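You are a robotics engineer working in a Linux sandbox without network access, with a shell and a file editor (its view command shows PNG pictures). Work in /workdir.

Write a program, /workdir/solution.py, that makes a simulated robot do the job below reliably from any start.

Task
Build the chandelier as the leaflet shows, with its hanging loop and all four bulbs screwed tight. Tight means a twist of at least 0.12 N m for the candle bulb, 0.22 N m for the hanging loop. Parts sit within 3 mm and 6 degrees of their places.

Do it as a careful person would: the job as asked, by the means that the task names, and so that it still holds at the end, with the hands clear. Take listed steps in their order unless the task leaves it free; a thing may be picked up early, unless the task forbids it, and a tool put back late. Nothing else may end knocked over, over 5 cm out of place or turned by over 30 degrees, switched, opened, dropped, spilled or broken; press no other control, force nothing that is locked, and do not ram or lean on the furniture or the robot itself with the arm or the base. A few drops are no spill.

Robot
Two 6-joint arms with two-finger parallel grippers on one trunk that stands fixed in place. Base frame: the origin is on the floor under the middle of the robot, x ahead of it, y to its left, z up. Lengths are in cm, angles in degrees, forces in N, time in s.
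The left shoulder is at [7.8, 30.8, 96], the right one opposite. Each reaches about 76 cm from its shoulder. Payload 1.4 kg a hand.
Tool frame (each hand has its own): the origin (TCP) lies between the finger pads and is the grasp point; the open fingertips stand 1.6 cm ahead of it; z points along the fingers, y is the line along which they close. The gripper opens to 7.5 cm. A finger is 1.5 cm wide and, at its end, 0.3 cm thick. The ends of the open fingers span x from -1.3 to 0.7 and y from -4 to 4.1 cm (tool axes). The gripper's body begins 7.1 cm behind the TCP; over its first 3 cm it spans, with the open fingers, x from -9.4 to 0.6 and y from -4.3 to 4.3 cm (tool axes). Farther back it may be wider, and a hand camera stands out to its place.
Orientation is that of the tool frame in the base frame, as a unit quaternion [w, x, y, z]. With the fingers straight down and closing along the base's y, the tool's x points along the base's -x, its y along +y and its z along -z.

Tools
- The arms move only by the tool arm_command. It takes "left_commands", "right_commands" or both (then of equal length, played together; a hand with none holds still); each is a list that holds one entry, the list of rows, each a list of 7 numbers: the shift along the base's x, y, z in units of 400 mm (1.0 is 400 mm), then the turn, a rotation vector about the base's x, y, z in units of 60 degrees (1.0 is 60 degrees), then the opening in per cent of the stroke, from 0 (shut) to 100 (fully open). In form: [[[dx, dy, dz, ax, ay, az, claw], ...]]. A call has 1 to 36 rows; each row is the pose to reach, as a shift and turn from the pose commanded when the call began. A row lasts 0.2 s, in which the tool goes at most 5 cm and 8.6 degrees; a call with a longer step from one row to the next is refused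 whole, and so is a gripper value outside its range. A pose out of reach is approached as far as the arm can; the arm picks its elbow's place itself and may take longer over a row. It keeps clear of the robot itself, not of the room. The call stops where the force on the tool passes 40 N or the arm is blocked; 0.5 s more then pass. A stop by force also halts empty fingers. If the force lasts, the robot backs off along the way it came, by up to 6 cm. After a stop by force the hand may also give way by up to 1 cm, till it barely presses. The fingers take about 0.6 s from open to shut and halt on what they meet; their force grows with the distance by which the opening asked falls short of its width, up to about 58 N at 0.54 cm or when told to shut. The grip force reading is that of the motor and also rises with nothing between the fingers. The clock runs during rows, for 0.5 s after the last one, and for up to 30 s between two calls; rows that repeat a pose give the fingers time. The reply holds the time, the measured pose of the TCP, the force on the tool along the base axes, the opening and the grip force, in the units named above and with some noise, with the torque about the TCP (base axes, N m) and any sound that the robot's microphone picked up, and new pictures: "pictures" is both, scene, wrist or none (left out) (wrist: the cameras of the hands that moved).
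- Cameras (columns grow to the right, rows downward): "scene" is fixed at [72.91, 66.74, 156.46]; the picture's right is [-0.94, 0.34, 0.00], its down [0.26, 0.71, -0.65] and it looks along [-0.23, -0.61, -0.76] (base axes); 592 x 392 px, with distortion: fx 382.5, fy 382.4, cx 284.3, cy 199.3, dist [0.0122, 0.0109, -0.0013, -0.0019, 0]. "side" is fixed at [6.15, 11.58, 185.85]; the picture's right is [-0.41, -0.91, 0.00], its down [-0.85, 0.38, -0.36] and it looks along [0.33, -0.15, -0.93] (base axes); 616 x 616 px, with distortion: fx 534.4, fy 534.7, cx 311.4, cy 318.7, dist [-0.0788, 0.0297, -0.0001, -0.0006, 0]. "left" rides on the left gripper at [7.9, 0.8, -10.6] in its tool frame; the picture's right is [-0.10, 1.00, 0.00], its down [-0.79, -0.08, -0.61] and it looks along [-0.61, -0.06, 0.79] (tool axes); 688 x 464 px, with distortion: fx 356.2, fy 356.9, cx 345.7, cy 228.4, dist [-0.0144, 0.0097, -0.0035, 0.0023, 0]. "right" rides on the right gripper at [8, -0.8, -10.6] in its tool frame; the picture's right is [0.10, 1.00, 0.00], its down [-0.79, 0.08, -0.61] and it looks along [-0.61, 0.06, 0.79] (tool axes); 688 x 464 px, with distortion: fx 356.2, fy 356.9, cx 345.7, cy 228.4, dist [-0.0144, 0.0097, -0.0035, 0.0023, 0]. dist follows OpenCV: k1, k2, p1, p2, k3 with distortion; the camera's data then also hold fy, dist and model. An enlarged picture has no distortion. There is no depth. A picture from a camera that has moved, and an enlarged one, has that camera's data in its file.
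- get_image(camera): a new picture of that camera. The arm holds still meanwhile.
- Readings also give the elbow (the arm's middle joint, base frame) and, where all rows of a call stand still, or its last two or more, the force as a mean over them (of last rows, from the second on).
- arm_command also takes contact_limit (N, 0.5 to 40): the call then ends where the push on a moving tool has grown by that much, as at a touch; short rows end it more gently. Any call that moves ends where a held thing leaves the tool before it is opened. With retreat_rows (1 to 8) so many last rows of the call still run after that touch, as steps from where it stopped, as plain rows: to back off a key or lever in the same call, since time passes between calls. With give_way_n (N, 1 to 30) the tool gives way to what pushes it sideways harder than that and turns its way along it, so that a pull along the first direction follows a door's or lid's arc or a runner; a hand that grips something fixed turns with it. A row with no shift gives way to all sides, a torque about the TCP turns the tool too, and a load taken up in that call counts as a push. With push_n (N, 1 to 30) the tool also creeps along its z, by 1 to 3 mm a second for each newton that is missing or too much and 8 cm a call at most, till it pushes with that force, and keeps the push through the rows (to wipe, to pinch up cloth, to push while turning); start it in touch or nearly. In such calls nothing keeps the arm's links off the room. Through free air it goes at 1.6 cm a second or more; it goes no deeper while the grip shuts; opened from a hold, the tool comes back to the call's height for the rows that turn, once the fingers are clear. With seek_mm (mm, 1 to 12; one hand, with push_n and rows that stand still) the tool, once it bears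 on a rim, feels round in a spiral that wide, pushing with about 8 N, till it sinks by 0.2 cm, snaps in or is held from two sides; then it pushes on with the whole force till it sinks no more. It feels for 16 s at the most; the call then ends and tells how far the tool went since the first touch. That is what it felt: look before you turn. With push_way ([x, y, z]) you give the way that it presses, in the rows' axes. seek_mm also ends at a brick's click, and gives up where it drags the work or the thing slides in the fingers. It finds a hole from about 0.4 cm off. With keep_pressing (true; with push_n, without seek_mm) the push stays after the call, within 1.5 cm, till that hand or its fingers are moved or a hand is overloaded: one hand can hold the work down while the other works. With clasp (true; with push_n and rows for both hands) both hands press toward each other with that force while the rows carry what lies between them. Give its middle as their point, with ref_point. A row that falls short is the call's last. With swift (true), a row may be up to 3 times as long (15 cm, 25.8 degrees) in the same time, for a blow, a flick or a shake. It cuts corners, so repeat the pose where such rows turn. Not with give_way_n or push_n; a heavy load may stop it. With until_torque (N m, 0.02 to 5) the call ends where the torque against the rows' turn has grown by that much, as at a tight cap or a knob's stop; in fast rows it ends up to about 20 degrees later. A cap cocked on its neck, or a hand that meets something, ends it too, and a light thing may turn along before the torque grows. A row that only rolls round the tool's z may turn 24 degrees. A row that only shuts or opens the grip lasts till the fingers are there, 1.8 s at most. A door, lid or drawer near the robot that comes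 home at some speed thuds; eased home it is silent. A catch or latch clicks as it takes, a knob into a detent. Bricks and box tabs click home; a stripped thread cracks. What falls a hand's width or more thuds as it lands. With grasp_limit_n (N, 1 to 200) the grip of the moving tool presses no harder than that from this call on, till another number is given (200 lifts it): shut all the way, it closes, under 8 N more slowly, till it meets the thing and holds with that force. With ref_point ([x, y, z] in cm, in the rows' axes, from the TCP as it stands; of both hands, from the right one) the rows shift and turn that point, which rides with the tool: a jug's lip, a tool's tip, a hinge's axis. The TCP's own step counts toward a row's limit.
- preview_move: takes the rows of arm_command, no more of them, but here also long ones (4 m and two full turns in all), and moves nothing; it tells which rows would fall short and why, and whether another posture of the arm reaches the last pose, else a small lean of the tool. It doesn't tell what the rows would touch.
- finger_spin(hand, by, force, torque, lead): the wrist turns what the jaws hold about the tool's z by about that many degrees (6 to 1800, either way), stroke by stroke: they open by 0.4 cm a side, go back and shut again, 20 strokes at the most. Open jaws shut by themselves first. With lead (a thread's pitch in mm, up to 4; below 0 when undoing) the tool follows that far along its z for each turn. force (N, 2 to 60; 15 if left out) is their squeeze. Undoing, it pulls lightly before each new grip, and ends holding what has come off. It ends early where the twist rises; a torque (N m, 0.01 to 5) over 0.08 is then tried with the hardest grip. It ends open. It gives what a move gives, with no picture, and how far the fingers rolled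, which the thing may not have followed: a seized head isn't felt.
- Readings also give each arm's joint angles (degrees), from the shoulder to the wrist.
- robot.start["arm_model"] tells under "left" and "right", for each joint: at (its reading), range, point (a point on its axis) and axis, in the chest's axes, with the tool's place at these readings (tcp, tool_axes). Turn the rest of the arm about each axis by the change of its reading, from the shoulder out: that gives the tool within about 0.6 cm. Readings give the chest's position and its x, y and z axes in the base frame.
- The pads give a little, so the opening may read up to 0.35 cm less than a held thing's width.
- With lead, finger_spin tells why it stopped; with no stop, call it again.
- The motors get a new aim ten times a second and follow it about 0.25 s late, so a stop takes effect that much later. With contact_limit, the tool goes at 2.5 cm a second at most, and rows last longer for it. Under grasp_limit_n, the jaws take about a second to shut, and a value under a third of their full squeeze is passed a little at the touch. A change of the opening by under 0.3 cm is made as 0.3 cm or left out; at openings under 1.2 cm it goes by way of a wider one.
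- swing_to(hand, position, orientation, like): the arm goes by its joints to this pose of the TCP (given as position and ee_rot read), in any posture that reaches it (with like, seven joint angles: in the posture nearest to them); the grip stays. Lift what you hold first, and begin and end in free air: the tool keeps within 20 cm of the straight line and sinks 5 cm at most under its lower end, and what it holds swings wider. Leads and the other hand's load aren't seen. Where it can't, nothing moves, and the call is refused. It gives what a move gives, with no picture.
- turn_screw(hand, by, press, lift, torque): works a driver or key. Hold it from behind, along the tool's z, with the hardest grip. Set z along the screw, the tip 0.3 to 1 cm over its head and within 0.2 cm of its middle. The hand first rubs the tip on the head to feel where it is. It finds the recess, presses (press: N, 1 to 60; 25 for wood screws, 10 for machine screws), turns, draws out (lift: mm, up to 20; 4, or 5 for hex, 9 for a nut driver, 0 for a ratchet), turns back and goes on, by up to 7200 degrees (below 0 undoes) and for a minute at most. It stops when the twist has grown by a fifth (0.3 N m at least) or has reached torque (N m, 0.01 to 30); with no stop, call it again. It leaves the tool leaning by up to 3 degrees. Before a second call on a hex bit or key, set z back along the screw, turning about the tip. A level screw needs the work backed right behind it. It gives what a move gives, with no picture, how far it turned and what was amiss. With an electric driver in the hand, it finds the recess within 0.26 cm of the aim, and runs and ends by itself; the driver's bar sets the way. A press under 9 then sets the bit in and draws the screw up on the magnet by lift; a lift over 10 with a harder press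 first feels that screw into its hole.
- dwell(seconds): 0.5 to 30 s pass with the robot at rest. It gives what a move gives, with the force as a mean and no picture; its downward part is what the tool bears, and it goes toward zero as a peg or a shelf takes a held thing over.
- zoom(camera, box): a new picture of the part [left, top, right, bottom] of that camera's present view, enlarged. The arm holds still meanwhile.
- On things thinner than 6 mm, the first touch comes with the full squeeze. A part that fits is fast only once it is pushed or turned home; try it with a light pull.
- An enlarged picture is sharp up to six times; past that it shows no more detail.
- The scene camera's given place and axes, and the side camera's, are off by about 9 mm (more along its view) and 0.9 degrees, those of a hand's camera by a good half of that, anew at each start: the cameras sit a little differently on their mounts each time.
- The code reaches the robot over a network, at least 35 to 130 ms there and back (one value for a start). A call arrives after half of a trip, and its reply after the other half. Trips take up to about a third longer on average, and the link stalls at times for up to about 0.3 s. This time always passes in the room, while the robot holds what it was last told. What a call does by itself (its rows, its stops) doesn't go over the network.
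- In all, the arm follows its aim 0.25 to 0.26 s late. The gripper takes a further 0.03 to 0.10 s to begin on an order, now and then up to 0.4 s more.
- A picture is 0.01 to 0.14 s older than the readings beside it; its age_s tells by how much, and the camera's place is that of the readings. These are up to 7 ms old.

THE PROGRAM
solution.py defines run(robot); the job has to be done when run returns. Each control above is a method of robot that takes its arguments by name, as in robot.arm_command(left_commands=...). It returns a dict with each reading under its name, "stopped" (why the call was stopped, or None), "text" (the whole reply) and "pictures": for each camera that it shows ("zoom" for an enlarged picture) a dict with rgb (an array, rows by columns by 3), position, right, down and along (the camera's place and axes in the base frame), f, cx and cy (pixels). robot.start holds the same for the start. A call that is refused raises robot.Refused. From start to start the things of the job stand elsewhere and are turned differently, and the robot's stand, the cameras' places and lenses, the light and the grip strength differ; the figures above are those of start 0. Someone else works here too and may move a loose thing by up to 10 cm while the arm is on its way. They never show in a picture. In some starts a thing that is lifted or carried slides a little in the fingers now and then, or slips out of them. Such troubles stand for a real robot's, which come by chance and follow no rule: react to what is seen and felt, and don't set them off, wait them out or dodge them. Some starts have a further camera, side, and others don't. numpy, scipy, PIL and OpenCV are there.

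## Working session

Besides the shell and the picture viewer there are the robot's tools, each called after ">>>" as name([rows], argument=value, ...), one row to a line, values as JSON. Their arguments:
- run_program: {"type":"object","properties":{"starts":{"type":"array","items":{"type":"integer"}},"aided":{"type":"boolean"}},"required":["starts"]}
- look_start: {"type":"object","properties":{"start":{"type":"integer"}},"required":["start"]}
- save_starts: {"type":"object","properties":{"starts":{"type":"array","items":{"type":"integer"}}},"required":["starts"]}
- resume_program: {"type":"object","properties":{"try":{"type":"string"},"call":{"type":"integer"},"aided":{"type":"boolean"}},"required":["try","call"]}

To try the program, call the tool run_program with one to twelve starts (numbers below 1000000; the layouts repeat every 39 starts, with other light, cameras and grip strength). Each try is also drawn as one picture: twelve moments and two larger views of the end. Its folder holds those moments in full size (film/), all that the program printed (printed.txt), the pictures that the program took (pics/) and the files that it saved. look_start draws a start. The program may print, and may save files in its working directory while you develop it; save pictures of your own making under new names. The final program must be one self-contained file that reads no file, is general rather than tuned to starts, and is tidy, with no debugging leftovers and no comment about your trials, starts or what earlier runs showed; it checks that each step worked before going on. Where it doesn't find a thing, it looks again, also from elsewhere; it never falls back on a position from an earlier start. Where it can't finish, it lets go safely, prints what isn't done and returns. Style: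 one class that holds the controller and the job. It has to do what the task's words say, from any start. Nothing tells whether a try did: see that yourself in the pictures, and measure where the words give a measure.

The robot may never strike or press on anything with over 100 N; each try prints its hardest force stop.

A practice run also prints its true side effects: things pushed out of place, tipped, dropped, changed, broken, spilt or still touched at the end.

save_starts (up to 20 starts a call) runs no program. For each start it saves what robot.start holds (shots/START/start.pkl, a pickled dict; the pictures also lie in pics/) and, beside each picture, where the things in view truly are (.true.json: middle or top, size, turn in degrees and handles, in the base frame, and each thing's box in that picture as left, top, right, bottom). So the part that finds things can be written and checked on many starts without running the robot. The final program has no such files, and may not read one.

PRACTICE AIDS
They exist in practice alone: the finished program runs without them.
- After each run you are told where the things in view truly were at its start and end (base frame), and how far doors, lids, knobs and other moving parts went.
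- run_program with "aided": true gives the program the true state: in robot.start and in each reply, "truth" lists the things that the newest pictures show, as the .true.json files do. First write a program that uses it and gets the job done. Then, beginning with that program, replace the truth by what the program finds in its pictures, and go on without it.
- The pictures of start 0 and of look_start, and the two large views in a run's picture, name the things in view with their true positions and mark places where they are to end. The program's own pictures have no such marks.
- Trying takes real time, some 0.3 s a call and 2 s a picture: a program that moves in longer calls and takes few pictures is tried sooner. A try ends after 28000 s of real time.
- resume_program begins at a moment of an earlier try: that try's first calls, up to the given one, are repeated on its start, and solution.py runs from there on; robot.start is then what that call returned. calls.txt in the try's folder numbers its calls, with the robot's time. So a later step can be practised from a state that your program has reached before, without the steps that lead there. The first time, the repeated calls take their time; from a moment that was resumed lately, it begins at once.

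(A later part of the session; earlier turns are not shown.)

```bash
cd /workdir; mkdir -p dev; cat > dev/mont.py <<'EOF'
import sys, cv2, numpy as np
def mont(files, out, cols=3, w=600, labels=None):
    ims=[]
    for i,f in enumerate(files):
        im = cv2.imread(f) if isinstance(f,str) else f
        s=w/im.shape[1]
        im=cv2.resize(im,None,fx=s,fy=s,interpolation=cv2.INTER_AREA if s<1 else cv2.INTER_CUBIC)
        lab = labels[i] if labels else (f[-28:] if isinstance(f,str) else str(i))
        cv2.putText(im,lab,(3,14),cv2.FONT_HERSHEY_SIMPLEX,0.45,(0,255,255),1)
        ims.append(im)
    h=max(i.shape[0] for i in ims)
    rows=(len(ims)+cols-1)//cols
    M=np.zeros((rows*h,cols*w,3),np.uint8)
    for k,im in enumerate(ims):
        M[(k//cols)*h:(k//cols)*h+im.shape[0],(k%cols)*w:(k%cols)*w+im.shape[1]]=im[:,:w]
    cv2.imwrite(out,M)
if __name__=='__main__':
    mont(sys.argv[4:],sys.argv[1],int(sys.argv[2]),int(sys.argv[3]))
EOF
python3 dev/mont.py dev/m1.png 3 592 shots/{1..9}/pics/000_scene.png
python3 dev/mont.py dev/m2.png 3 592 shots/{10..18}/pics/000_scene.png
python3 - <<'EOF'
import pickle, json, glob
for s in list(range(20)):
    d=pickle.load(open(f'shots/{s}/start.pkl','rb'))
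    th={}
    for f in glob.glob(f'shots/{s}/pics/*.true.json'):
        for t in json.load(open(f))['things']:
            th[(t['name'],tuple(t['centre']))]=t
    p=d['pictures']
    print(s, list(p), d['chest position'], d['left_position'], d['right_position'], 'scene',p['scene']['position'], p['scene']['rgb'].shape, p['scene']['f'], p['left']['rgb'].shape, p['left']['f'])
    for n in ['chandelier hub','chandelier arm','candle cup','candle sleeve','hub cover','oak column','brass collar']:
        l=[t for k,t in th.items() if k[0]==n]
        print('   ',n,l[0]['size'] if l else None,l[0]['foot_top_z'] if l else None,[(t['centre'][0],t['centre'][1])+((t['yaw'],) if 'chand' in n else ()) for t in l])
    print('   ',set(k[0] for k in th)-set(['chandelier hub','chandelier arm','candle cup','candle sleeve','hub cover','oak column','brass collar']))
EOF
```

```text
0 ['scene', 'right', 'left', 'side'] [-0.0, -0.01, 96.0] [28.77, 42.59, 97.1] [23.23, -49.49, 101.04] scene [ 72.91  66.74 156.46] (392, 592, 3) 382.5 (464, 688, 3) 356.2
    chandelier hub [10.3, 10.3, 18.4] [74.0, 92.4] [(36.3, -8.4, 24.0)]
    chandelier arm [11.9, 2.7, 12.2] [74.6, 86.8] [(33.5, 20.9, 90.0), (38.7, 20.9, 90.0), (43.9, 20.9, 90.0), (49.1, 20.9, 90.0)]
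    candle cup [5.4, 5.1, 1.7] [74.0, 75.7] [(61.3, 13.6), (48.0, 45.9), (66.3, -0.5), (43.8, 4.5)]
    candle sleeve [2.6, 2.4, 5.2] [74.0, 79.2] [(68.5, -33.2), (51.6, -29.0), (36.9, -58.6), (58.5, -37.4)]
    hub cover [9.0, 8.5, 3.0] [74.0, 77.0] [(36.7, -43.9)]
    oak column [3.8, 3.6, 7.8] [74.0, 81.8] [(36.8, -19.1)]
    brass collar [3.7, 3.5, 1.6] [74.0, 75.6] [(60.1, -22.1)]
    set()
1 ['scene', 'right', 'left', 'side'] [-0.0, -0.0, 96.0] [26.54, 6.09, 100.26] [28.74, -27.17, 97.31] scene [ 81.86 -64.17 166.5 ] (392, 592, 3) 386.9 (464, 688, 3) 356.2
    chandelier hub [10.3, 10.3, 18.4] [74.0, 92.4] [(54.4, -9.4, -101.0)]
    chandelier arm [11.9, 2.7, 12.2] [74.6, 86.8] [(28.5, 15.9, 90.0), (33.7, 15.9, 90.0), (38.9, 15.9, 90.0), (44.1, 15.9, 90.0)]
    candle cup [5.4, 5.1, 1.7] [74.0, 75.7] [(54.7, 31.1), (59.1, 16.2), (32.5, 1.1), (52.7, -30.3)]
    candle sleeve [2.6, 2.4, 5.2] [74.0, 79.2] [(29.8, -55.7), (59.7, -37.0), (44.9, -41.2), (53.6, -40.7)]
    hub cover [9.0, 8.5, 3.0] [74.0, 77.0] [(43.1, -58.9)]
    oak column [3.8, 3.6, 7.8] [74.0, 81.8] [(26.6, -44.6)]
    brass collar [3.7, 3.5, 1.6] [74.0, 75.6] [(73.0, -37.7)]
    set()
2 ['scene', 'right', 'left', 'side'] [-0.0, -0.01, 96.0] [25.6, 9.71, 100.81] [26.83, -45.17, 97.0] scene [ 73.7  -48.5  172.25] (392, 592, 3) 410.8 (464, 688, 3) 356.2
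    chandelier hub [10.3, 10.3, 18.4] [74.0, 92.4] [(53.1, 5.6, 177.0)]
    chandelier arm [11.9, 2.7, 12.2] [74.6, 86.8] [(23.5, 20.9, 90.0), (28.7, 20.9, 90.0), (33.9, 20.9, 90.0), (39.1, 20.9, 90.0)]
    candle cup [5.4, 5.1, 1.7] [74.0, 75.7] [(45.2, 37.6), (39.9, 6.0), (32.9, 44.0), (45.7, -23.1)]
    candle sleeve [2.6, 2.4, 5.2] [74.0, 79.2] [(37.3, -7.5), (58.5, -29.6), (25.4, -41.0), (62.1, -23.0)]
    hub cover [9.0, 8.5, 3.0] [74.0, 77.0] [(23.9, -51.6)]
    oak column [3.8, 3.6, 7.8] [74.0, 81.8] [(39.9, -31.5)]
    brass collar [3.7, 3.5, 1.6] [74.0, 75.6] [(36.5, -23.4)]
    set()
3 ['scene', 'right', 'left', 'side'] [-0.01, 0.01, 96.0] [30.11, 25.83, 97.25] [29.6, -41.3, 97.09] scene [ 93.67  53.4  155.61] (392, 592, 3) 432.7 (464, 688, 3) 356.2
    chandelier hub [10.3, 10.3, 18.4] [74.0, 92.4] [(42.7, 12.9, -88.0)]
    chandelier arm [11.9, 2.7, 12.2] [74.6, 86.8] [(28.5, 30.9, 90.0), (33.7, 30.9, 90.0), (38.9, 30.9, 90.0), (44.1, 30.9, 90.0)]
    candle cup [5.4, 5.1, 1.7] [74.0, 75.7] [(56.4, 48.6), (60.2, 22.4), (34.7, 43.1), (27.4, 17.4)]
    candle sleeve [2.6, 2.4, 5.2] [74.0, 79.2] [(53.1, 11.4), (48.8, -9.8), (54.9, -24.1), (41.4, -18.2)]
    hub cover [9.0, 8.5, 3.0] [74.0, 77.0] [(29.6, -39.4)]
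    oak column [3.8, 3.6, 7.8] [74.0, 81.8] [(50.2, 2.9)]
    brass collar [3.7, 3.5, 1.6] [74.0, 75.6] [(58.5, 7.7)]
    set()
4 ['scene', 'right', 'left', 'side'] [-0.0, -0.0, 96.01] [26.34, 7.38, 101.62] [33.36, -20.98, 97.3] scene [ 12.73  73.   142.31] (392, 592, 3) 435.2 (464, 688, 3) 356.2
    chandelier hub [10.3, 10.3, 18.4] [74.0, 92.4] [(56.2, -1.4, -27.0)]
    chandelier arm [11.9, 2.7, 12.2] [74.6, 86.8] [(28.5, 20.9, 90.0), (33.7, 20.9, 90.0), (38.9, 20.9, 90.0), (44.1, 20.9, 90.0)]
    candle cup [5.4, 5.1, 1.7] [74.0, 75.7] [(44.5, 41.3), (28.0, 1.6), (61.0, 28.2), (56.7, 12.8)]
    candle sleeve [2.6, 2.4, 5.2] [74.0, 79.2] [(38.3, 4.8), (50.6, -12.4), (67.0, -22.5), (44.9, -31.3)]
    hub cover [9.0, 8.5, 3.0] [74.0, 77.0] [(35.6, -43.6)]
    oak column [3.8, 3.6, 7.8] [74.0, 81.8] [(25.4, -18.4)]
    brass collar [3.7, 3.5, 1.6] [74.0, 75.6] [(61.1, -16.8)]
    set()
5 ['scene', 'right', 'left', 'side'] [0.02, 0.01, 96.01] [29.8, 40.36, 96.99] [30.29, -25.17, 97.26] scene [ 19.69  44.98 170.67] (392, 592, 3) 428.8 (464, 688, 3) 356.2
    chandelier hub [10.3, 10.3, 18.4] [74.0, 92.4] [(45.5, -2.3, 6.0)]
    chandelier arm [11.9, 2.7, 12.2] [74.6, 86.8] [(33.5, 20.9, 90.0), (38.7, 20.9, 90.0), (43.9, 20.9, 90.0), (49.1, 20.9, 90.0)]
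    candle cup [5.4, 5.1, 1.7] [74.0, 75.7] [(58.6, 23.1), (60.3, 37.2), (65.9, -2.6), (63.9, 8.6)]
    candle sleeve [2.6, 2.4, 5.2] [74.0, 79.2] [(42.8, -12.3), (65.4, -14.8), (55.2, -53.6), (52.3, -48.9)]
    hub cover [9.0, 8.5, 3.0] [74.0, 77.0] [(34.3, -50.7)]
    oak column [3.8, 3.6, 7.8] [74.0, 81.8] [(48.7, -16.7)]
    brass collar [3.7, 3.5, 1.6] [74.0, 75.6] [(56.8, -9.8)]
    set()
6 ['scene', 'right', 'left', 'side'] [-0.01, 0.0, 96.0] [30.16, 14.03, 97.31] [24.96, -10.89, 102.94] scene [110.82   8.4  163.34] (392, 592, 3) 492.2 (464, 688, 3) 356.2
    chandelier hub [10.3, 10.3, 18.4] [74.0, 92.4] [(47.5, 3.7, 33.0)]
    chandelier arm [11.9, 2.7, 12.2] [74.6, 86.8] [(28.5, 20.9, 90.0), (33.7, 20.9, 90.0), (38.9, 20.9, 90.0), (44.1, 20.9, 90.0)]
    candle cup [5.4, 5.1, 1.7] [74.0, 75.7] [(61.6, 15.3), (34.1, 41.4), (45.4, 35.5), (57.6, 38.4)]
    candle sleeve [2.6, 2.4, 5.2] [74.0, 79.2] [(59.5, 0.2), (42.3, -33.6), (54.0, -21.4), (54.2, -6.5)]
    hub cover [9.0, 8.5, 3.0] [74.0, 77.0] [(55.5, -51.6)]
    oak column [3.8, 3.6, 7.8] [74.0, 81.8] [(64.1, -36.6)]
    brass collar [3.7, 3.5, 1.6] [74.0, 75.6] [(43.5, -42.1)]
    set()
7 ['scene', 'right', 'left', 'side'] [0.01, -0.0, 96.02] [27.88, 43.78, 97.13] [30.56, -29.97, 97.32] scene [ 61.17  51.33 164.13] (392, 592, 3) 415.8 (464, 688, 3) 356.2
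    chandelier hub [10.3, 10.3, 18.4] [74.0, 92.4] [(28.1, -6.1, 81.0)]
    chandelier arm [11.9, 2.7, 12.2] [74.6, 86.8] [(23.5, 25.9, 90.0), (28.7, 25.9, 90.0), (33.9, 25.9, 90.0), (39.1, 25.9, 90.0)]
    candle cup [5.4, 5.1, 1.7] [74.0, 75.7] [(39.8, 41.9), (29.4, 38.1), (45.4, 12.7), (48.3, 26.5)]
    candle sleeve [2.6, 2.4, 5.2] [74.0, 79.2] [(38.4, -38.9), (45.0, -21.5), (58.6, -23.9), (38.6, -16.9)]
    hub cover [9.0, 8.5, 3.0] [74.0, 77.0] [(24.0, -41.5)]
    oak column [3.8, 3.6, 7.8] [74.0, 81.8] [(38.0, 7.2)]
    brass collar [3.7, 3.5, 1.6] [74.0, 75.6] [(50.7, -9.8)]
    set()
8 ['scene', 'right', 'left', 'side'] [-0.01, -0.01, 96.0] [29.04, 42.55, 97.17] [22.83, -49.69, 100.27] scene [ 96.27 -56.31 163.89] (392, 592, 3) 387.5 (464, 688, 3) 356.2
    chandelier hub [10.3, 10.3, 18.4] [74.0, 92.4] [(38.0, -4.2, 6.0)]
    chandelier arm [11.9, 2.7, 12.2] [74.6, 86.8] [(33.5, 15.9, 90.0), (38.7, 15.9, 90.0), (43.9, 15.9, 90.0), (49.1, 15.9, 90.0)]
    candle cup [5.4, 5.1, 1.7] [74.0, 75.7] [(59.9, 28.1), (58.0, 19.0), (46.5, 38.4), (65.3, 10.3)]
    candle sleeve [2.6, 2.4, 5.2] [74.0, 79.2] [(64.2, -9.7), (64.2, -39.1), (56.9, -27.0), (54.6, -52.4)]
    hub cover [9.0, 8.5, 3.0] [74.0, 77.0] [(42.6, -58.3)]
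    oak column [3.8, 3.6, 7.8] [74.0, 81.8] [(54.8, -12.9)]
    brass collar [3.7, 3.5, 1.6] [74.0, 75.6] [(63.0, -53.7)]
    set()
9 ['scene', 'right', 'left', 'side'] [0.01, -0.0, 96.0] [28.58, 17.21, 102.76] [31.67, -10.23, 97.23] scene [ -2.89 115.89 156.47] (392, 592, 3) 540.4 (464, 688, 3) 356.2
    chandelier hub [10.3, 10.3, 18.4] [74.0, 92.4] [(54.4, 14.4, 172.0)]
    chandelier arm [11.9, 2.7, 12.2] [74.6, 86.8] [(28.5, 30.9, 90.0), (33.7, 30.9, 90.0), (38.9, 30.9, 90.0), (44.1, 30.9, 90.0)]
    candle cup [5.4, 5.1, 1.7] [74.0, 75.7] [(38.3, 52.5), (50.6, 54.1), (55.2, 3.1), (33.5, 6.1)]
    candle sleeve [2.6, 2.4, 5.2] [74.0, 79.2] [(36.4, -3.4), (55.3, -26.2), (25.1, 8.1), (55.2, -11.1)]
    hub cover [9.0, 8.5, 3.0] [74.0, 77.0] [(30.4, -38.2)]
    oak column [3.8, 3.6, 7.8] [74.0, 81.8] [(31.6, -28.0)]
    brass collar [3.7, 3.5, 1.6] [74.0, 75.6] [(44.9, -7.1)]
    set()
10 ['scene', 'right', 'left', 'side'] [0.01, -0.01, 96.01] [26.56, 6.07, 97.34] [36.13, -24.17, 97.28] scene [110.9  -32.87 163.74] (392, 592, 3) 507.8 (464, 688, 3) 356.2
    chandelier hub [10.3, 10.3, 18.4] [74.0, 92.4] [(53.2, 10.8, 167.0)]
    chandelier arm [11.9, 2.7, 12.2] [74.6, 86.8] [(28.5, 25.9, 90.0), (33.7, 25.9, 90.0), (38.9, 25.9, 90.0), (44.1, 25.9, 90.0)]
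    candle cup [5.4, 5.1, 1.7] [74.0, 75.7] [(50.6, 41.7), (74.2, 44.7), (43.4, -1.8), (64.2, 28.7)]
    candle sleeve [2.6, 2.4, 5.2] [74.0, 79.2] [(32.7, -2.4), (31.1, 3.3), (47.1, -16.6), (55.7, -30.6)]
    hub cover [9.0, 8.5, 3.0] [74.0, 77.0] [(32.0, -38.5)]
    oak column [3.8, 3.6, 7.8] [74.0, 81.8] [(60.9, -39.1)]
    brass collar [3.7, 3.5, 1.6] [74.0, 75.6] [(52.8, -18.5)]
    set()
11 ['scene', 'right', 'left', 'side'] [0.01, 0.02, 96.01] [29.39, 26.24, 97.27] [26.53, -6.59, 97.29] scene [ 92.56  66.84 194.23] (392, 592, 3) 540.4 (464, 688, 3) 356.2
    chandelier hub [10.3, 10.3, 18.4] [74.0, 92.4] [(44.6, 8.0, -15.0)]
    chandelier arm [11.9, 2.7, 12.2] [74.6, 86.8] [(28.5, 35.9, 90.0), (33.7, 35.9, 90.0), (38.9, 35.9, 90.0), (44.1, 35.9, 90.0)]
    candle cup [5.4, 5.1, 1.7] [74.0, 75.7] [(60.2, 45.0), (34.5, 51.8), (58.6, 27.6), (61.0, 16.1)]
    candle sleeve [2.6, 2.4, 5.2] [74.0, 79.2] [(61.4, 6.9), (41.3, -4.0), (33.2, -39.4), (55.0, 13.1)]
    hub cover [9.0, 8.5, 3.0] [74.0, 77.0] [(49.8, -27.7)]
    oak column [3.8, 3.6, 7.8] [74.0, 81.8] [(26.9, 8.9)]
    brass collar [3.7, 3.5, 1.6] [74.0, 75.6] [(39.0, -21.9)]
    set()
12 ['scene', 'right', 'left', 'side'] [-0.01, -0.02, 96.0] [32.79, 22.14, 99.41] [27.71, -44.06, 96.99] scene [113.28 -37.19 143.28] (392, 592, 3) 483.9 (464, 688, 3) 356.2
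    chandelier hub [10.3, 10.3, 18.4] [74.0, 92.4] [(48.2, 1.7, -24.0)]
    chandelier arm [11.9, 2.7, 12.2] [74.6, 86.8] [(33.5, 30.9, 90.0), (38.7, 30.9, 90.0), (43.9, 30.9, 90.0), (49.1, 30.9, 90.0)]
    candle cup [5.4, 5.1, 1.7] [74.0, 75.7] [(59.3, 48.7), (32.5, 44.1), (55.8, 23.1), (58.4, 32.1)]
    candle sleeve [2.6, 2.4, 5.2] [74.0, 79.2] [(46.1, -23.6), (58.2, -13.7), (55.3, -40.5), (53.9, -29.0)]
    hub cover [9.0, 8.5, 3.0] [74.0, 77.0] [(33.4, -4.6)]
    oak column [3.8, 3.6, 7.8] [74.0, 81.8] [(59.3, -22.0)]
    brass collar [3.7, 3.5, 1.6] [74.0, 75.6] [(40.8, -38.5)]
    set()
13 ['scene', 'right', 'left', 'side'] [0.0, -0.01, 95.99] [26.98, 4.86, 97.32] [30.23, -25.51, 102.43] scene [113.04 -58.48 140.12] (392, 592, 3) 454.8 (464, 688, 3) 356.2
    chandelier hub [10.3, 10.3, 18.4] [74.0, 92.4] [(48.0, -4.0, -17.0)]
    chandelier arm [11.9, 2.7, 12.2] [74.6, 86.8] [(23.5, 15.9, 90.0), (28.7, 15.9, 90.0), (33.9, 15.9, 90.0), (39.1, 15.9, 90.0)]
    candle cup [5.4, 5.1, 1.7] [74.0, 75.7] [(61.2, 25.9), (48.1, 24.4), (33.0, 30.6), (59.0, 9.5)]
    candle sleeve [2.6, 2.4, 5.2] [74.0, 79.2] [(37.1, -6.8), (52.3, -29.6), (68.2, -45.7), (59.0, -18.0)]
    hub cover [9.0, 8.5, 3.0] [74.0, 77.0] [(49.7, -59.8)]
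    oak column [3.8, 3.6, 7.8] [74.0, 81.8] [(54.1, -39.4)]
    brass collar [3.7, 3.5, 1.6] [74.0, 75.6] [(44.7, -22.6)]
    set()
14 ['scene', 'right', 'left', 'side'] [0.0, 0.01, 96.0] [33.14, 27.73, 97.26] [27.06, -2.46, 97.35] scene [ 95.34  55.57 148.57] (392, 592, 3) 468.6 (464, 688, 3) 356.2
    chandelier hub [10.3, 10.3, 18.4] [74.0, 92.4] [(41.3, 8.9, -100.0)]
    chandelier arm [11.9, 2.7, 12.2] [74.6, 86.8] [(23.5, 35.9, 90.0), (28.7, 35.9, 90.0), (33.9, 35.9, 90.0), (39.1, 35.9, 90.0)]
    candle cup [5.4, 5.1, 1.7] [74.0, 75.7] [(35.7, 55.1), (55.3, 36.0), (22.4, 53.7), (42.7, 20.0)]
    candle sleeve [2.6, 2.4, 5.2] [74.0, 79.2] [(41.4, 26.0), (42.5, -26.2), (35.9, -7.8), (24.8, -23.1)]
    hub cover [9.0, 8.5, 3.0] [74.0, 77.0] [(36.4, -35.8)]
    oak column [3.8, 3.6, 7.8] [74.0, 81.8] [(43.1, -3.9)]
    brass collar [3.7, 3.5, 1.6] [74.0, 75.6] [(56.9, 7.4)]
    set()
15 ['scene', 'right', 'left', 'side'] [0.01, 0.01, 96.0] [27.23, 3.42, 99.44] [29.75, -31.36, 101.79] scene [103.92   9.49 161.77] (392, 592, 3) 456.7 (464, 688, 3) 356.2
    chandelier hub [10.3, 10.3, 18.4] [74.0, 92.4] [(39.6, -10.6, -120.0)]
    chandelier arm [11.9, 2.7, 12.2] [74.6, 86.8] [(28.5, 15.9, 90.0), (33.7, 15.9, 90.0), (38.9, 15.9, 90.0), (44.1, 15.9, 90.0)]
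    candle cup [5.4, 5.1, 1.7] [74.0, 75.7] [(61.5, 26.6), (49.2, 31.4), (57.2, 12.6), (52.4, 2.9)]
    candle sleeve [2.6, 2.4, 5.2] [74.0, 79.2] [(53.3, -6.6), (64.0, -35.1), (27.2, -18.6), (32.2, -44.9)]
    hub cover [9.0, 8.5, 3.0] [74.0, 77.0] [(42.9, -64.3)]
    oak column [3.8, 3.6, 7.8] [74.0, 81.8] [(59.0, -42.7)]
    brass collar [3.7, 3.5, 1.6] [74.0, 75.6] [(64.2, -3.0)]
    set()
16 ['scene', 'right', 'left', 'side'] [0.0, 0.02, 95.99] [26.02, 46.82, 97.2] [31.17, -11.66, 97.31] scene [ 13.47  46.59 173.86] (392, 592, 3) 540.4 (464, 688, 3) 356.2
    chandelier hub [10.3, 10.3, 18.4] [74.0, 92.4] [(52.4, 7.1, 125.0)]
    chandelier arm [11.9, 2.7, 12.2] [74.6, 86.8] [(33.5, 25.9, 90.0), (38.7, 25.9, 90.0), (43.9, 25.9, 90.0), (49.1, 25.9, 90.0)]
    candle cup [5.4, 5.1, 1.7] [74.0, 75.7] [(43.2, 40.3), (52.3, 43.6), (61.5, 32.5), (71.5, 32.0)]
    candle sleeve [2.6, 2.4, 5.2] [74.0, 79.2] [(50.9, -18.5), (62.7, -8.8), (51.1, -28.0), (33.3, -37.8)]
    hub cover [9.0, 8.5, 3.0] [74.0, 77.0] [(49.2, -49.6)]
    oak column [3.8, 3.6, 7.8] [74.0, 81.8] [(67.5, 2.0)]
    brass collar [3.7, 3.5, 1.6] [74.0, 75.6] [(64.7, -39.1)]
    set()
17 ['scene', 'right', 'left', 'side'] [-0.02, -0.01, 96.0] [29.99, 14.69, 102.6] [26.9, -45.07, 97.04] scene [114.95 -15.46 162.66] (392, 592, 3) 441.8 (464, 688, 3) 356.2
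    chandelier hub [10.3, 10.3, 18.4] [74.0, 92.4] [(33.5, 7.7, -25.0)]
    chandelier arm [11.9, 2.7, 12.2] [74.6, 86.8] [(33.5, 25.9, 90.0), (38.7, 25.9, 90.0), (43.9, 25.9, 90.0), (49.1, 25.9, 90.0)]
    candle cup [5.4, 5.1, 1.7] [74.0, 75.7] [(44.9, 44.8), (57.3, 12.7), (69.4, 18.7), (47.4, 11.0)]
    candle sleeve [2.6, 2.4, 5.2] [74.0, 79.2] [(30.5, -3.4), (34.9, -12.3), (59.9, -23.4), (30.0, -36.7)]
    hub cover [9.0, 8.5, 3.0] [74.0, 77.0] [(67.0, -40.5)]
    oak column [3.8, 3.6, 7.8] [74.0, 81.8] [(41.9, -9.6)]
    brass collar [3.7, 3.5, 1.6] [74.0, 75.6] [(35.6, -40.3)]
    set()
18 ['scene', 'right', 'left', 'side'] [-0.0, 0.01, 96.0] [30.34, 13.79, 100.78] [30.68, -30.05, 100.71] scene [ 96.56 -48.56 141.7 ] (392, 592, 3) 430.6 (464, 688, 3) 356.2
    chandelier hub [10.3, 10.3, 18.4] [74.0, 92.4] [(46.4, 3.3, -47.0)]
    chandelier arm [11.9, 2.7, 12.2] [74.6, 86.8] [(23.5, 25.9, 90.0), (28.7, 25.9, 90.0), (33.9, 25.9, 90.0), (39.1, 25.9, 90.0)]
    candle cup [5.4, 5.1, 1.7] [74.0, 75.7] [(54.4, 28.2), (53.4, 40.5), (40.2, 45.3), (31.7, 2.5)]
    candle sleeve [2.6, 2.4, 5.2] [74.0, 79.2] [(54.2, -40.0), (41.7, -26.8), (34.9, -6.8), (42.0, -43.0)]
    hub cover [9.0, 8.5, 3.0] [74.0, 77.0] [(30.9, -40.9)]
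    oak column [3.8, 3.6, 7.8] [74.0, 81.8] [(46.3, -7.8)]
    brass collar [3.7, 3.5, 1.6] [74.0, 75.6] [(55.9, -32.4)]
    set()
19 ['scene', 'right', 'left', 'side'] [0.01, 0.01, 96.0] [26.41, 7.25, 102.21] [36.86, -19.8, 97.15] scene [ 13.06  72.82 139.48] (392, 592, 3) 419.1 (464, 688, 3) 356.2
    chandelier hub [10.3, 10.3, 18.4] [74.0, 92.4] [(29.8, -4.7, 85.0)]
    chandelier arm [11.9, 2.7, 12.2] [74.6, 86.8] [(23.5, 20.9, 90.0), (28.7, 20.9, 90.0), (33.9, 20.9, 90.0), (39.1, 20.9, 90.0)]
    candle cup [5.4, 5.1, 1.7] [74.0, 75.7] [(24.7, 8.2), (33.1, 37.5), (70.9, 22.9), (50.0, -5.8)]
    candle sleeve [2.6, 2.4, 5.2] [74.0, 79.2] [(22.5, -35.3), (39.3, 3.1), (51.4, -41.3), (32.7, -15.2)]
    hub cover [9.0, 8.5, 3.0] [74.0, 77.0] [(25.7, -52.1)]
    oak column [3.8, 3.6, 7.8] [74.0, 81.8] [(53.1, 3.7)]
    brass collar [3.7, 3.5, 1.6] [74.0, 75.6] [(37.7, -23.6)]
    set()
```

View /workdir/dev/m1.png

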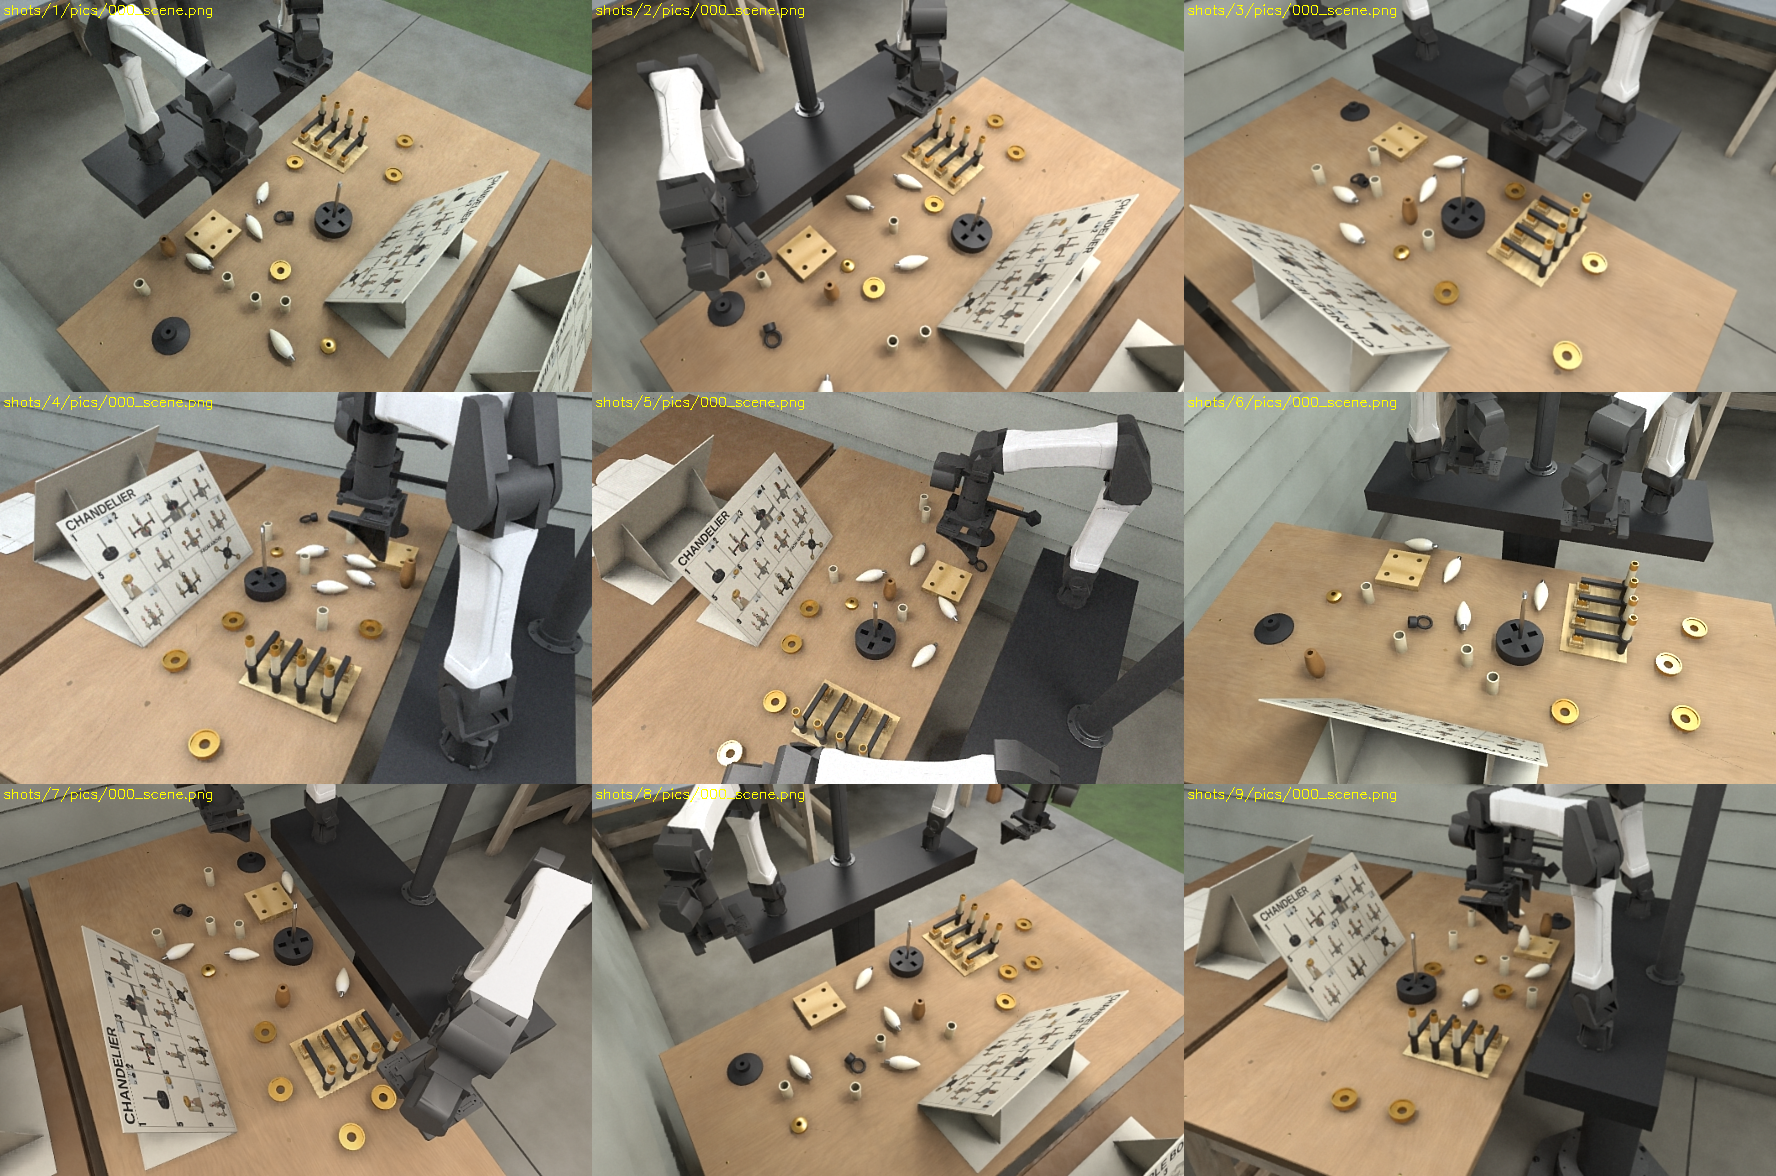

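View /workdir/dev/m2.png

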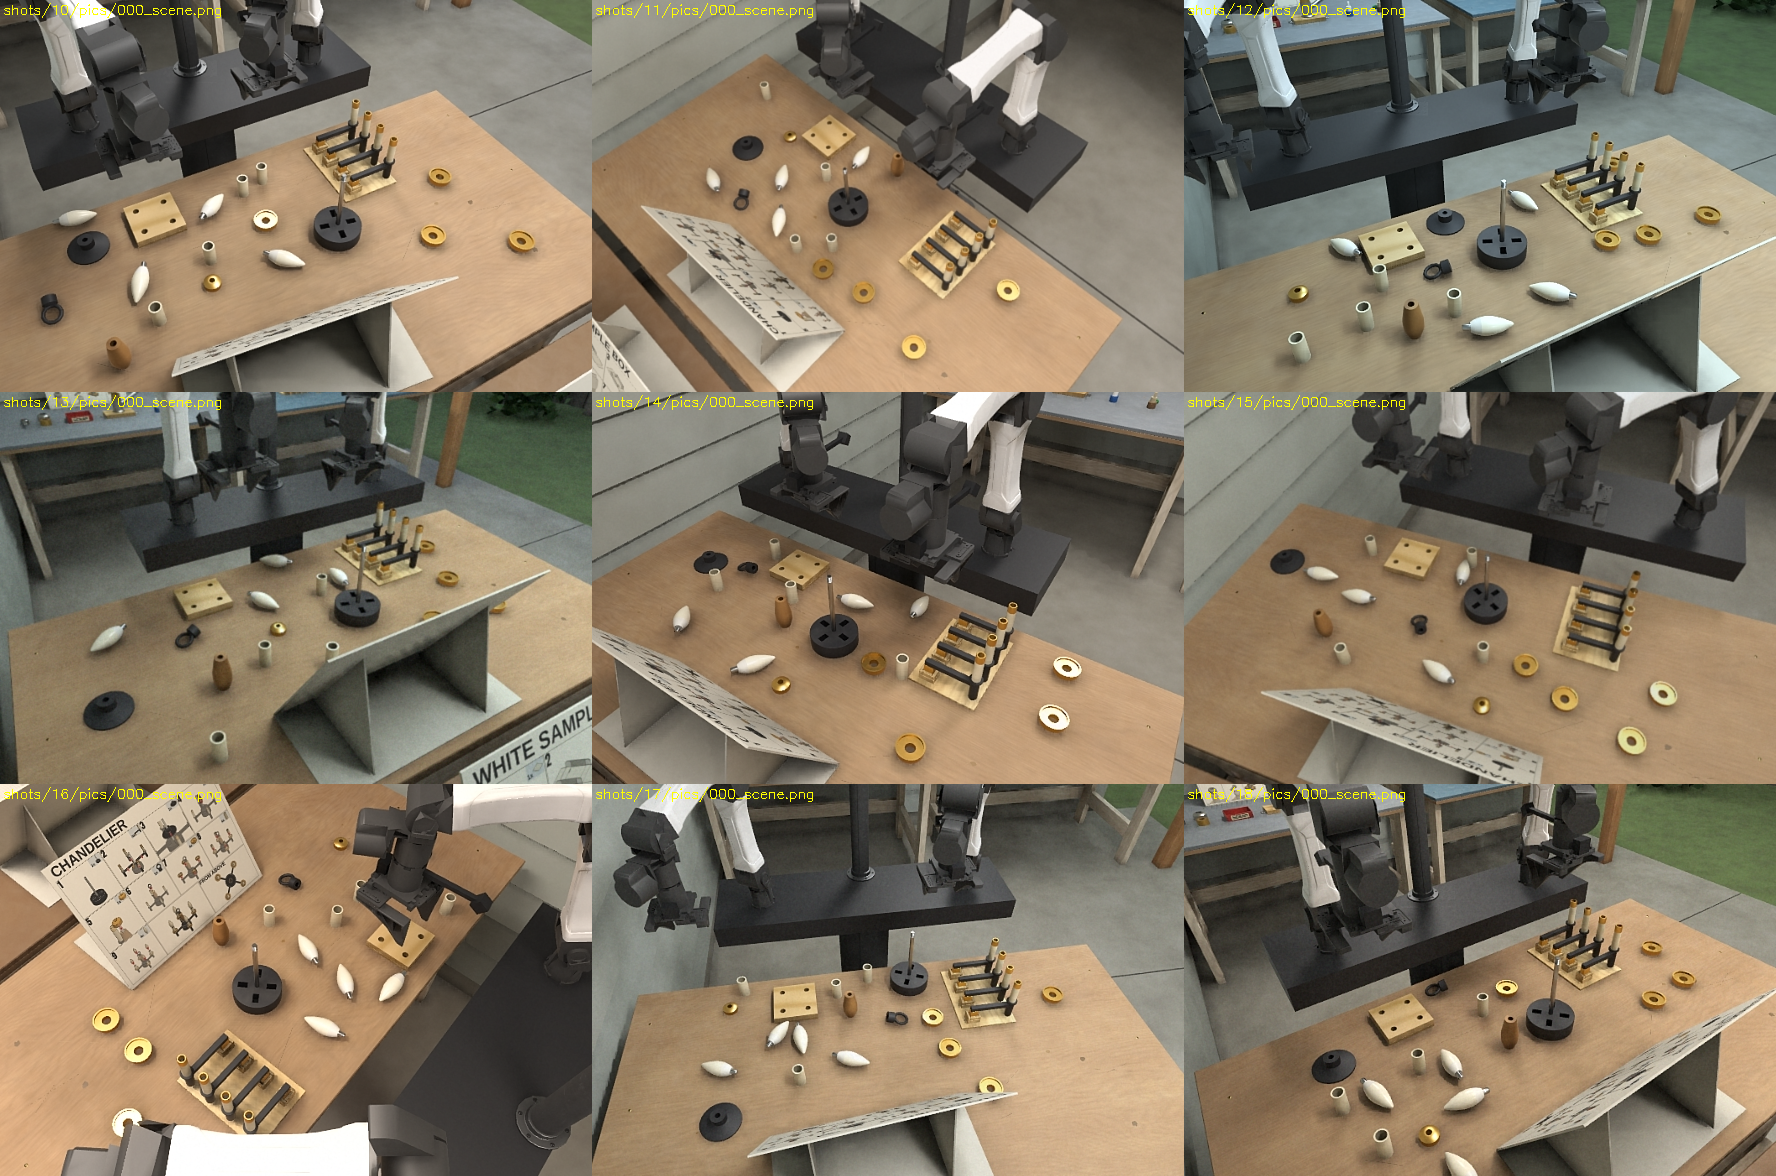

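```bash
cd /workdir; cat > dev/kin0.py <<'EOF'
import pickle, numpy as np
from scipy.spatial.transform import Rotation as Rot
np.set_printoptions(precision=3,suppress=True,linewidth=160)
for s in [0,1,5,9,44]:
    d=pickle.load(open(f'shots/{s}/start.pkl','rb'))
    for h in ['left','right']:
        m=d['arm_model'][h]
        q=np.array(m['at']);P=np.array(m['point']);A=np.array(m['axis']);T=np.array(m['tcp']);R=np.array(m['tool_axes']).T
        # go to reference config
        ref=np.array([0,0,0,90,76,90,0.])
        M=np.eye(3);t=np.zeros(3);pts=[];axs=[]
        for i in range(7):
            pts.append(M@P[i]+t);axs.append(M@A[i])
            if i==2: continue
            r=Rot.from_rotvec(A[i]*np.radians(ref[i]-q[i])).as_matrix()
            t=t+M@(P[i]-r@P[i]);M=M@r
        if s<2: print(np.array(pts).round(2).tolist(),np.array(axs).round(3).tolist())
        print(s,h,M@T+t,(M@R).round(4).tolist(), 'read-model',np.array(d[h+'_position'])-T-np.array(d['chest position']))
        p=d['pictures'][h]
        w,x,y,z=d[h+'_ee_rot'];Rr=Rot.from_quat([x,y,z,w]).as_matrix()
        print('   cam in tool',R.T@(p['position']-np.array(d[h+'_position'])),(R.T@np.array([p['right'],p['down'],p['along']]).T).T.round(4).tolist(), p.get('dist'),p['cx'],p['cy'],p.get('fy'))
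print(d['pictures']['left'].keys())
for s in list(range(20))+list(range(39,59)):
    d=pickle.load(open(f'shots/{s}/start.pkl','rb'))
    p=d['pictures']
    print(s, 'side' in p and (p['side']['position'].round(0).tolist(), p['side']['rgb'].shape[:2], p['side']['f']), p['scene']['position'].round(0).tolist(), p['scene']['rgb'].shape[:2], p['left']['rgb'].shape[:2], p['left']['f'],p['right']['f'])
EOF
python3 dev/kin0.py
```

```text
[[6.0, 30.0, -4.09], [8.0, 30.0, 0.0], [8.0, 30.0, 0.0], [8.0, 30.0, 26.4], [32.5, 30.0, 32.4], [38.13, 30.0, 26.17], [35.15, 30.0, 21.8]] [[0.0, 0.0, -1.0], [-0.0, 1.0, 0.0], [0.0, 0.0, 0.0], [-0.0, 1.0, 0.0], [-0.0, 1.0, 0.0], [0.97, 0.0, 0.242], [-0.242, 0.0, 0.97]]
0 left [34.041 30.     8.021] [[-0.9703, 0.0001, 0.2419], [0.0001, 1.0, -0.0001], [-0.2419, -0.0001, -0.9703]] read-model [ 0.01  0.   -0.01]
   cam in tool [  8.036   0.768 -10.655] [[-0.0979, 0.9952, -0.0017], [-0.7871, -0.0785, -0.6119], [-0.6091, -0.0586, 0.791]] [-0.014  0.01  -0.004  0.002  0.   ] 345.7 228.4 356.9
[[6.0, -30.0, -4.09], [8.0, -30.0, 0.0], [8.0, -30.0, 0.0], [8.0, -30.0, 26.4], [32.49, -30.0, 32.4], [38.12, -30.0, 26.17], [35.14, -30.0, 21.79]] [[0.0, 0.0, 1.0], [-0.0, 1.0, 0.0], [0.0, 0.0, 0.0], [-0.0, 1.0, -0.0], [-0.0, 1.0, 0.0], [-0.97, -0.0, -0.242], [0.242, -0.0, -0.97]]
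0 right [ 34.041 -29.998   8.021] [[-0.9703, -0.0, 0.2419], [-0.0, 1.0, -0.0001], [-0.2419, -0.0001, -0.9703]] read-model [ 0.    0.01 -0.02]
   cam in tool [  8.026  -0.81  -10.633] [[0.0971, 0.9952, -0.0016], [-0.7872, 0.0758, -0.6121], [-0.6091, 0.0607, 0.7907]] [-0.014  0.01  -0.004  0.002  0.   ] 345.7 228.4 356.9
[[6.0, 30.0, -4.09], [8.0, 30.0, 0.0], [8.0, 30.0, 0.0], [8.0, 30.0, 26.4], [32.5, 30.0, 32.39], [38.12, 30.0, 26.17], [35.14, 30.0, 21.79]] [[0.0, 0.0, -1.0], [-0.0, 1.0, 0.0], [0.0, 0.0, 0.0], [-0.0, 1.0, -0.0], [-0.0, 1.0, -0.0], [0.97, 0.0, 0.242], [-0.242, -0.0, 0.97]]
1 left [34.048 30.002  8.012] [[-0.9703, -0.0001, 0.2418], [-0.0001, 1.0, 0.0], [-0.2418, 0.0, -0.9703]] read-model [ 0.01 -0.02  0.  ]
   cam in tool [  7.883   0.815 -10.633] [[-0.0973, 0.9951, 0.0013], [-0.7878, -0.0762, -0.6111], [-0.6081, -0.0605, 0.7915]] [-0.014  0.01  -0.004  0.002  0.   ] 345.7 228.4 356.9
[[6.0, -30.0, -4.09], [8.0, -30.0, 0.0], [8.0, -30.0, 0.0], [8.0, -30.0, 26.4], [32.5, -30.0, 32.4], [38.12, -30.0, 26.18], [35.15, -30.0, 21.8]] [[0.0, 0.0, 1.0], [0.0, 1.0, 0.0], [0.0, 0.0, 0.0], [0.0, 1.0, -0.0], [0.0, 1.0, -0.0], [-0.97, 0.0, -0.242], [0.242, -0.0, -0.97]]
1 right [ 34.046 -30.      8.021] [[-0.9703, 0.0, 0.2419], [0.0, 1.0, -0.0001], [-0.2419, -0.0, -0.9703]] read-model [ 0.   -0.02  0.  ]
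   cam in tool [  7.885  -0.717 -10.62 ] [[0.0978, 0.9953, 0.0006], [-0.7879, 0.0779, -0.6107], [-0.6079, 0.0592, 0.7918]] [-0.014  0.01  -0.004  0.002  0.   ] 345.7 228.4 356.9
5 left [34.048 29.998  8.023] [[-0.9703, 0.0001, 0.242], [0.0001, 1.0, -0.0001], [-0.242, -0.0001, -0.9702]] read-model [-0.02 -0.02 -0.03]
   cam in tool [  7.874   0.859 -10.672] [[-0.0972, 0.9953, 0.0011], [-0.788, -0.0762, -0.6108], [-0.608, -0.0603, 0.7916]] [-0.014  0.01  -0.004  0.002  0.   ] 345.7 228.4 356.9
5 right [ 34.042 -30.004   8.014] [[-0.9703, 0.0001, 0.2418], [0.0001, 1.0, 0.0001], [-0.2418, 0.0001, -0.9704]] read-model [-0.02 -0.02  0.  ]
   cam in tool [  7.91   -0.72  -10.597] [[0.0977, 0.9953, 0.001], [-0.7879, 0.0779, -0.6109], [-0.6081, 0.059, 0.7917]] [-0.014  0.01  -0.004  0.002  0.   ] 345.7 228.4 356.9
9 left [34.046 30.     8.021] [[-0.9703, 0.0, 0.2419], [0.0001, 1.0, 0.0], [-0.2419, 0.0, -0.9703]] read-model [-0.01  0.01 -0.01]
   cam in tool [  7.934   0.706 -10.642] [[-0.0989, 0.9951, -0.0012], [-0.787, -0.0789, -0.612], [-0.6091, -0.0597, 0.7909]] [-0.014  0.01  -0.004  0.002  0.   ] 345.7 228.4 356.9
9 right [ 34.049 -29.998   8.019] [[-0.9703, -0.0001, 0.2421], [-0.0001, 1.0, -0.0], [-0.2421, 0.0, -0.9703]] read-model [ 0.02 -0.01 -0.02]
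   cam in tool [  7.959  -0.802 -10.659] [[0.0961, 0.9953, -0.0011], [-0.7871, 0.0754, -0.6122], [-0.6093, 0.0596, 0.7908]] [-0.014  0.01  -0.004  0.002  0.   ] 345.7 228.4 356.9
44 left [34.045 29.996  8.019] [[-0.9703, 0.0, 0.242], [0.0, 1.0, -0.0001], [-0.2421, -0.0001, -0.9702]] read-model [ 0.02 -0.01 -0.01]
   cam in tool [  7.974   0.837 -10.663] [[-0.0965, 0.9953, 0.0008], [-0.7876, -0.0759, -0.6117], [-0.6088, -0.0596, 0.791]] [-0.014  0.01  -0.004  0.002  0.   ] 345.7 228.4 356.9
44 right [ 34.043 -30.002   8.021] [[-0.9703, 0.0, 0.2418], [0.0001, 1.0, -0.0], [-0.2418, -0.0, -0.9703]] read-model [ 0.   -0.02  0.  ]
   cam in tool [  7.958  -0.721 -10.608] [[0.0984, 0.9952, 0.0008], [-0.7875, 0.0784, -0.6112], [-0.6083, 0.0596, 0.7915]] [-0.014  0.01  -0.004  0.002  0.   ] 345.7 228.4 356.9
dict_keys(['position', 'right', 'down', 'along', 'f', 'cx', 'cy', 'fy', 'dist', 'model', 'age_s', 'rgb'])
0 ([6.0, 12.0, 186.0], (616, 616), 534.4) [73.0, 67.0, 156.0] (392, 592) (464, 688) 356.2 356.2
1 ([19.0, 61.0, 149.0], (616, 616), 612.9) [82.0, -64.0, 166.0] (392, 592) (464, 688) 356.2 356.2
2 ([12.0, -5.0, 190.0], (616, 616), 504.5) [74.0, -48.0, 172.0] (392, 592) (464, 688) 356.2 356.2
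3 ([19.0, 28.0, 185.0], (616, 616), 586.5) [94.0, 53.0, 156.0] (392, 592) (464, 688) 356.2 356.2
4 ([59.0, 17.0, 182.0], (616, 616), 526.5) [13.0, 73.0, 142.0] (392, 592) (464, 688) 356.2 356.2
5 ([10.0, -19.0, 183.0], (616, 616), 453.3) [20.0, 45.0, 171.0] (392, 592) (464, 688) 356.2 356.2
6 ([18.0, -31.0, 190.0], (616, 616), 505.1) [111.0, 8.0, 163.0] (392, 592) (464, 688) 356.2 356.2
7 ([11.0, 11.0, 183.0], (616, 616), 539.4) [61.0, 51.0, 164.0] (392, 592) (464, 688) 356.2 356.2
8 ([21.0, 5.0, 189.0], (616, 616), 500.3) [96.0, -56.0, 164.0] (392, 592) (464, 688) 356.2 356.2
9 ([67.0, 0.0, 187.0], (616, 616), 515.3) [-3.0, 116.0, 156.0] (392, 592) (464, 688) 356.2 356.2
10 ([18.0, 69.0, 164.0], (616, 616), 583.2) [111.0, -33.0, 164.0] (392, 592) (464, 688) 356.2 356.2
11 ([19.0, 33.0, 183.0], (616, 616), 609.1) [93.0, 67.0, 194.0] (392, 592) (464, 688) 356.2 356.2
12 ([23.0, 28.0, 185.0], (616, 616), 588.8) [113.0, -37.0, 143.0] (392, 592) (464, 688) 356.2 356.2
13 ([1.0, -13.0, 222.0], (616, 616), 663.4) [113.0, -58.0, 140.0] (392, 592) (464, 688) 356.2 356.2
14 ([-10.0, 31.0, 216.0], (616, 616), 768.9) [95.0, 56.0, 149.0] (392, 592) (464, 688) 356.2 356.2
15 ([21.0, 13.0, 186.0], (616, 616), 662.5) [104.0, 9.0, 162.0] (392, 592) (464, 688) 356.2 356.2
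16 ([21.0, -26.0, 188.0], (616, 616), 533.4) [13.0, 47.0, 174.0] (392, 592) (464, 688) 356.2 356.2
17 ([4.0, -7.0, 228.0], (616, 616), 714.3) [115.0, -15.0, 163.0] (392, 592) (464, 688) 356.2 356.2
18 ([19.0, 12.0, 185.0], (616, 616), 555.4) [97.0, -49.0, 142.0] (392, 592) (464, 688) 356.2 356.2
19 ([71.0, 12.0, 182.0], (616, 616), 553.2) [13.0, 73.0, 139.0] (392, 592) (464, 688) 356.2 356.2
39 ([25.0, -5.0, 193.0], (616, 616), 477.1) [93.0, 38.0, 169.0] (392, 592) (464, 688) 356.2 356.2
40 ([55.0, -15.0, 224.0], (616, 616), 682.7) [26.0, 67.0, 142.0] (392, 592) (464, 688) 356.2 356.2
41 ([11.0, 5.0, 189.0], (616, 616), 550.4) [110.0, -32.0, 200.0] (392, 592) (464, 688) 356.2 356.2
42 ([21.0, 25.0, 186.0], (616, 616), 588.5) [93.0, 41.0, 164.0] (392, 592) (464, 688) 356.2 356.2
43 ([10.0, 2.0, 218.0], (616, 616), 707.4) [73.0, 71.0, 141.0] (392, 592) (464, 688) 356.2 356.2
44 ([24.0, -19.0, 187.0], (616, 616), 478.6) [135.0, -15.0, 188.0] (392, 592) (464, 688) 356.2 356.2
45 ([7.0, 86.0, 123.0], (616, 616), 678.1) [92.0, -43.0, 172.0] (392, 592) (464, 688) 356.2 356.2
46 ([15.0, 18.0, 182.0], (616, 616), 539.2) [77.0, 38.0, 164.0] (392, 592) (464, 688) 356.2 356.2
47 ([22.0, 10.0, 188.0], (616, 616), 570.6) [83.0, -57.0, 172.0] (392, 592) (464, 688) 356.2 356.2
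48 ([21.0, 17.0, 189.0], (616, 616), 532.1) [94.0, 42.0, 166.0] (392, 592) (464, 688) 356.2 356.2
49 ([20.0, 4.0, 193.0], (616, 616), 538.5) [106.0, 17.0, 173.0] (392, 592) (464, 688) 356.2 356.2
50 ([20.0, 1.0, 187.0], (616, 616), 486.1) [114.0, 5.0, 148.0] (392, 592) (464, 688) 356.2 356.2
51 ([21.0, 28.0, 185.0], (616, 616), 585.8) [79.0, 52.0, 168.0] (392, 592) (464, 688) 356.2 356.2
52 ([18.0, -4.0, 190.0], (616, 616), 503.7) [88.0, 42.0, 156.0] (392, 592) (464, 688) 356.2 356.2
53 ([19.0, -22.0, 183.0], (616, 616), 577.7) [102.0, 44.0, 149.0] (392, 592) (464, 688) 356.2 356.2
54 ([24.0, 10.0, 187.0], (616, 616), 661.0) [116.0, 11.0, 147.0] (392, 592) (464, 688) 356.2 356.2
55 ([19.0, 13.0, 188.0], (616, 616), 554.5) [107.0, -59.0, 143.0] (392, 592) (464, 688) 356.2 356.2
56 ([-1.0, 29.0, 223.0], (616, 616), 768.9) [119.0, 42.0, 146.0] (392, 592) (464, 688) 356.2 356.2
57 ([7.0, 21.0, 180.0], (616, 616), 575.2) [69.0, 74.0, 140.0] (392, 592) (464, 688) 356.2 356.2
58 ([19.0, -32.0, 185.0], (616, 616), 507.3) [110.0, 9.0, 157.0] (392, 592) (464, 688) 356.2 356.2
```

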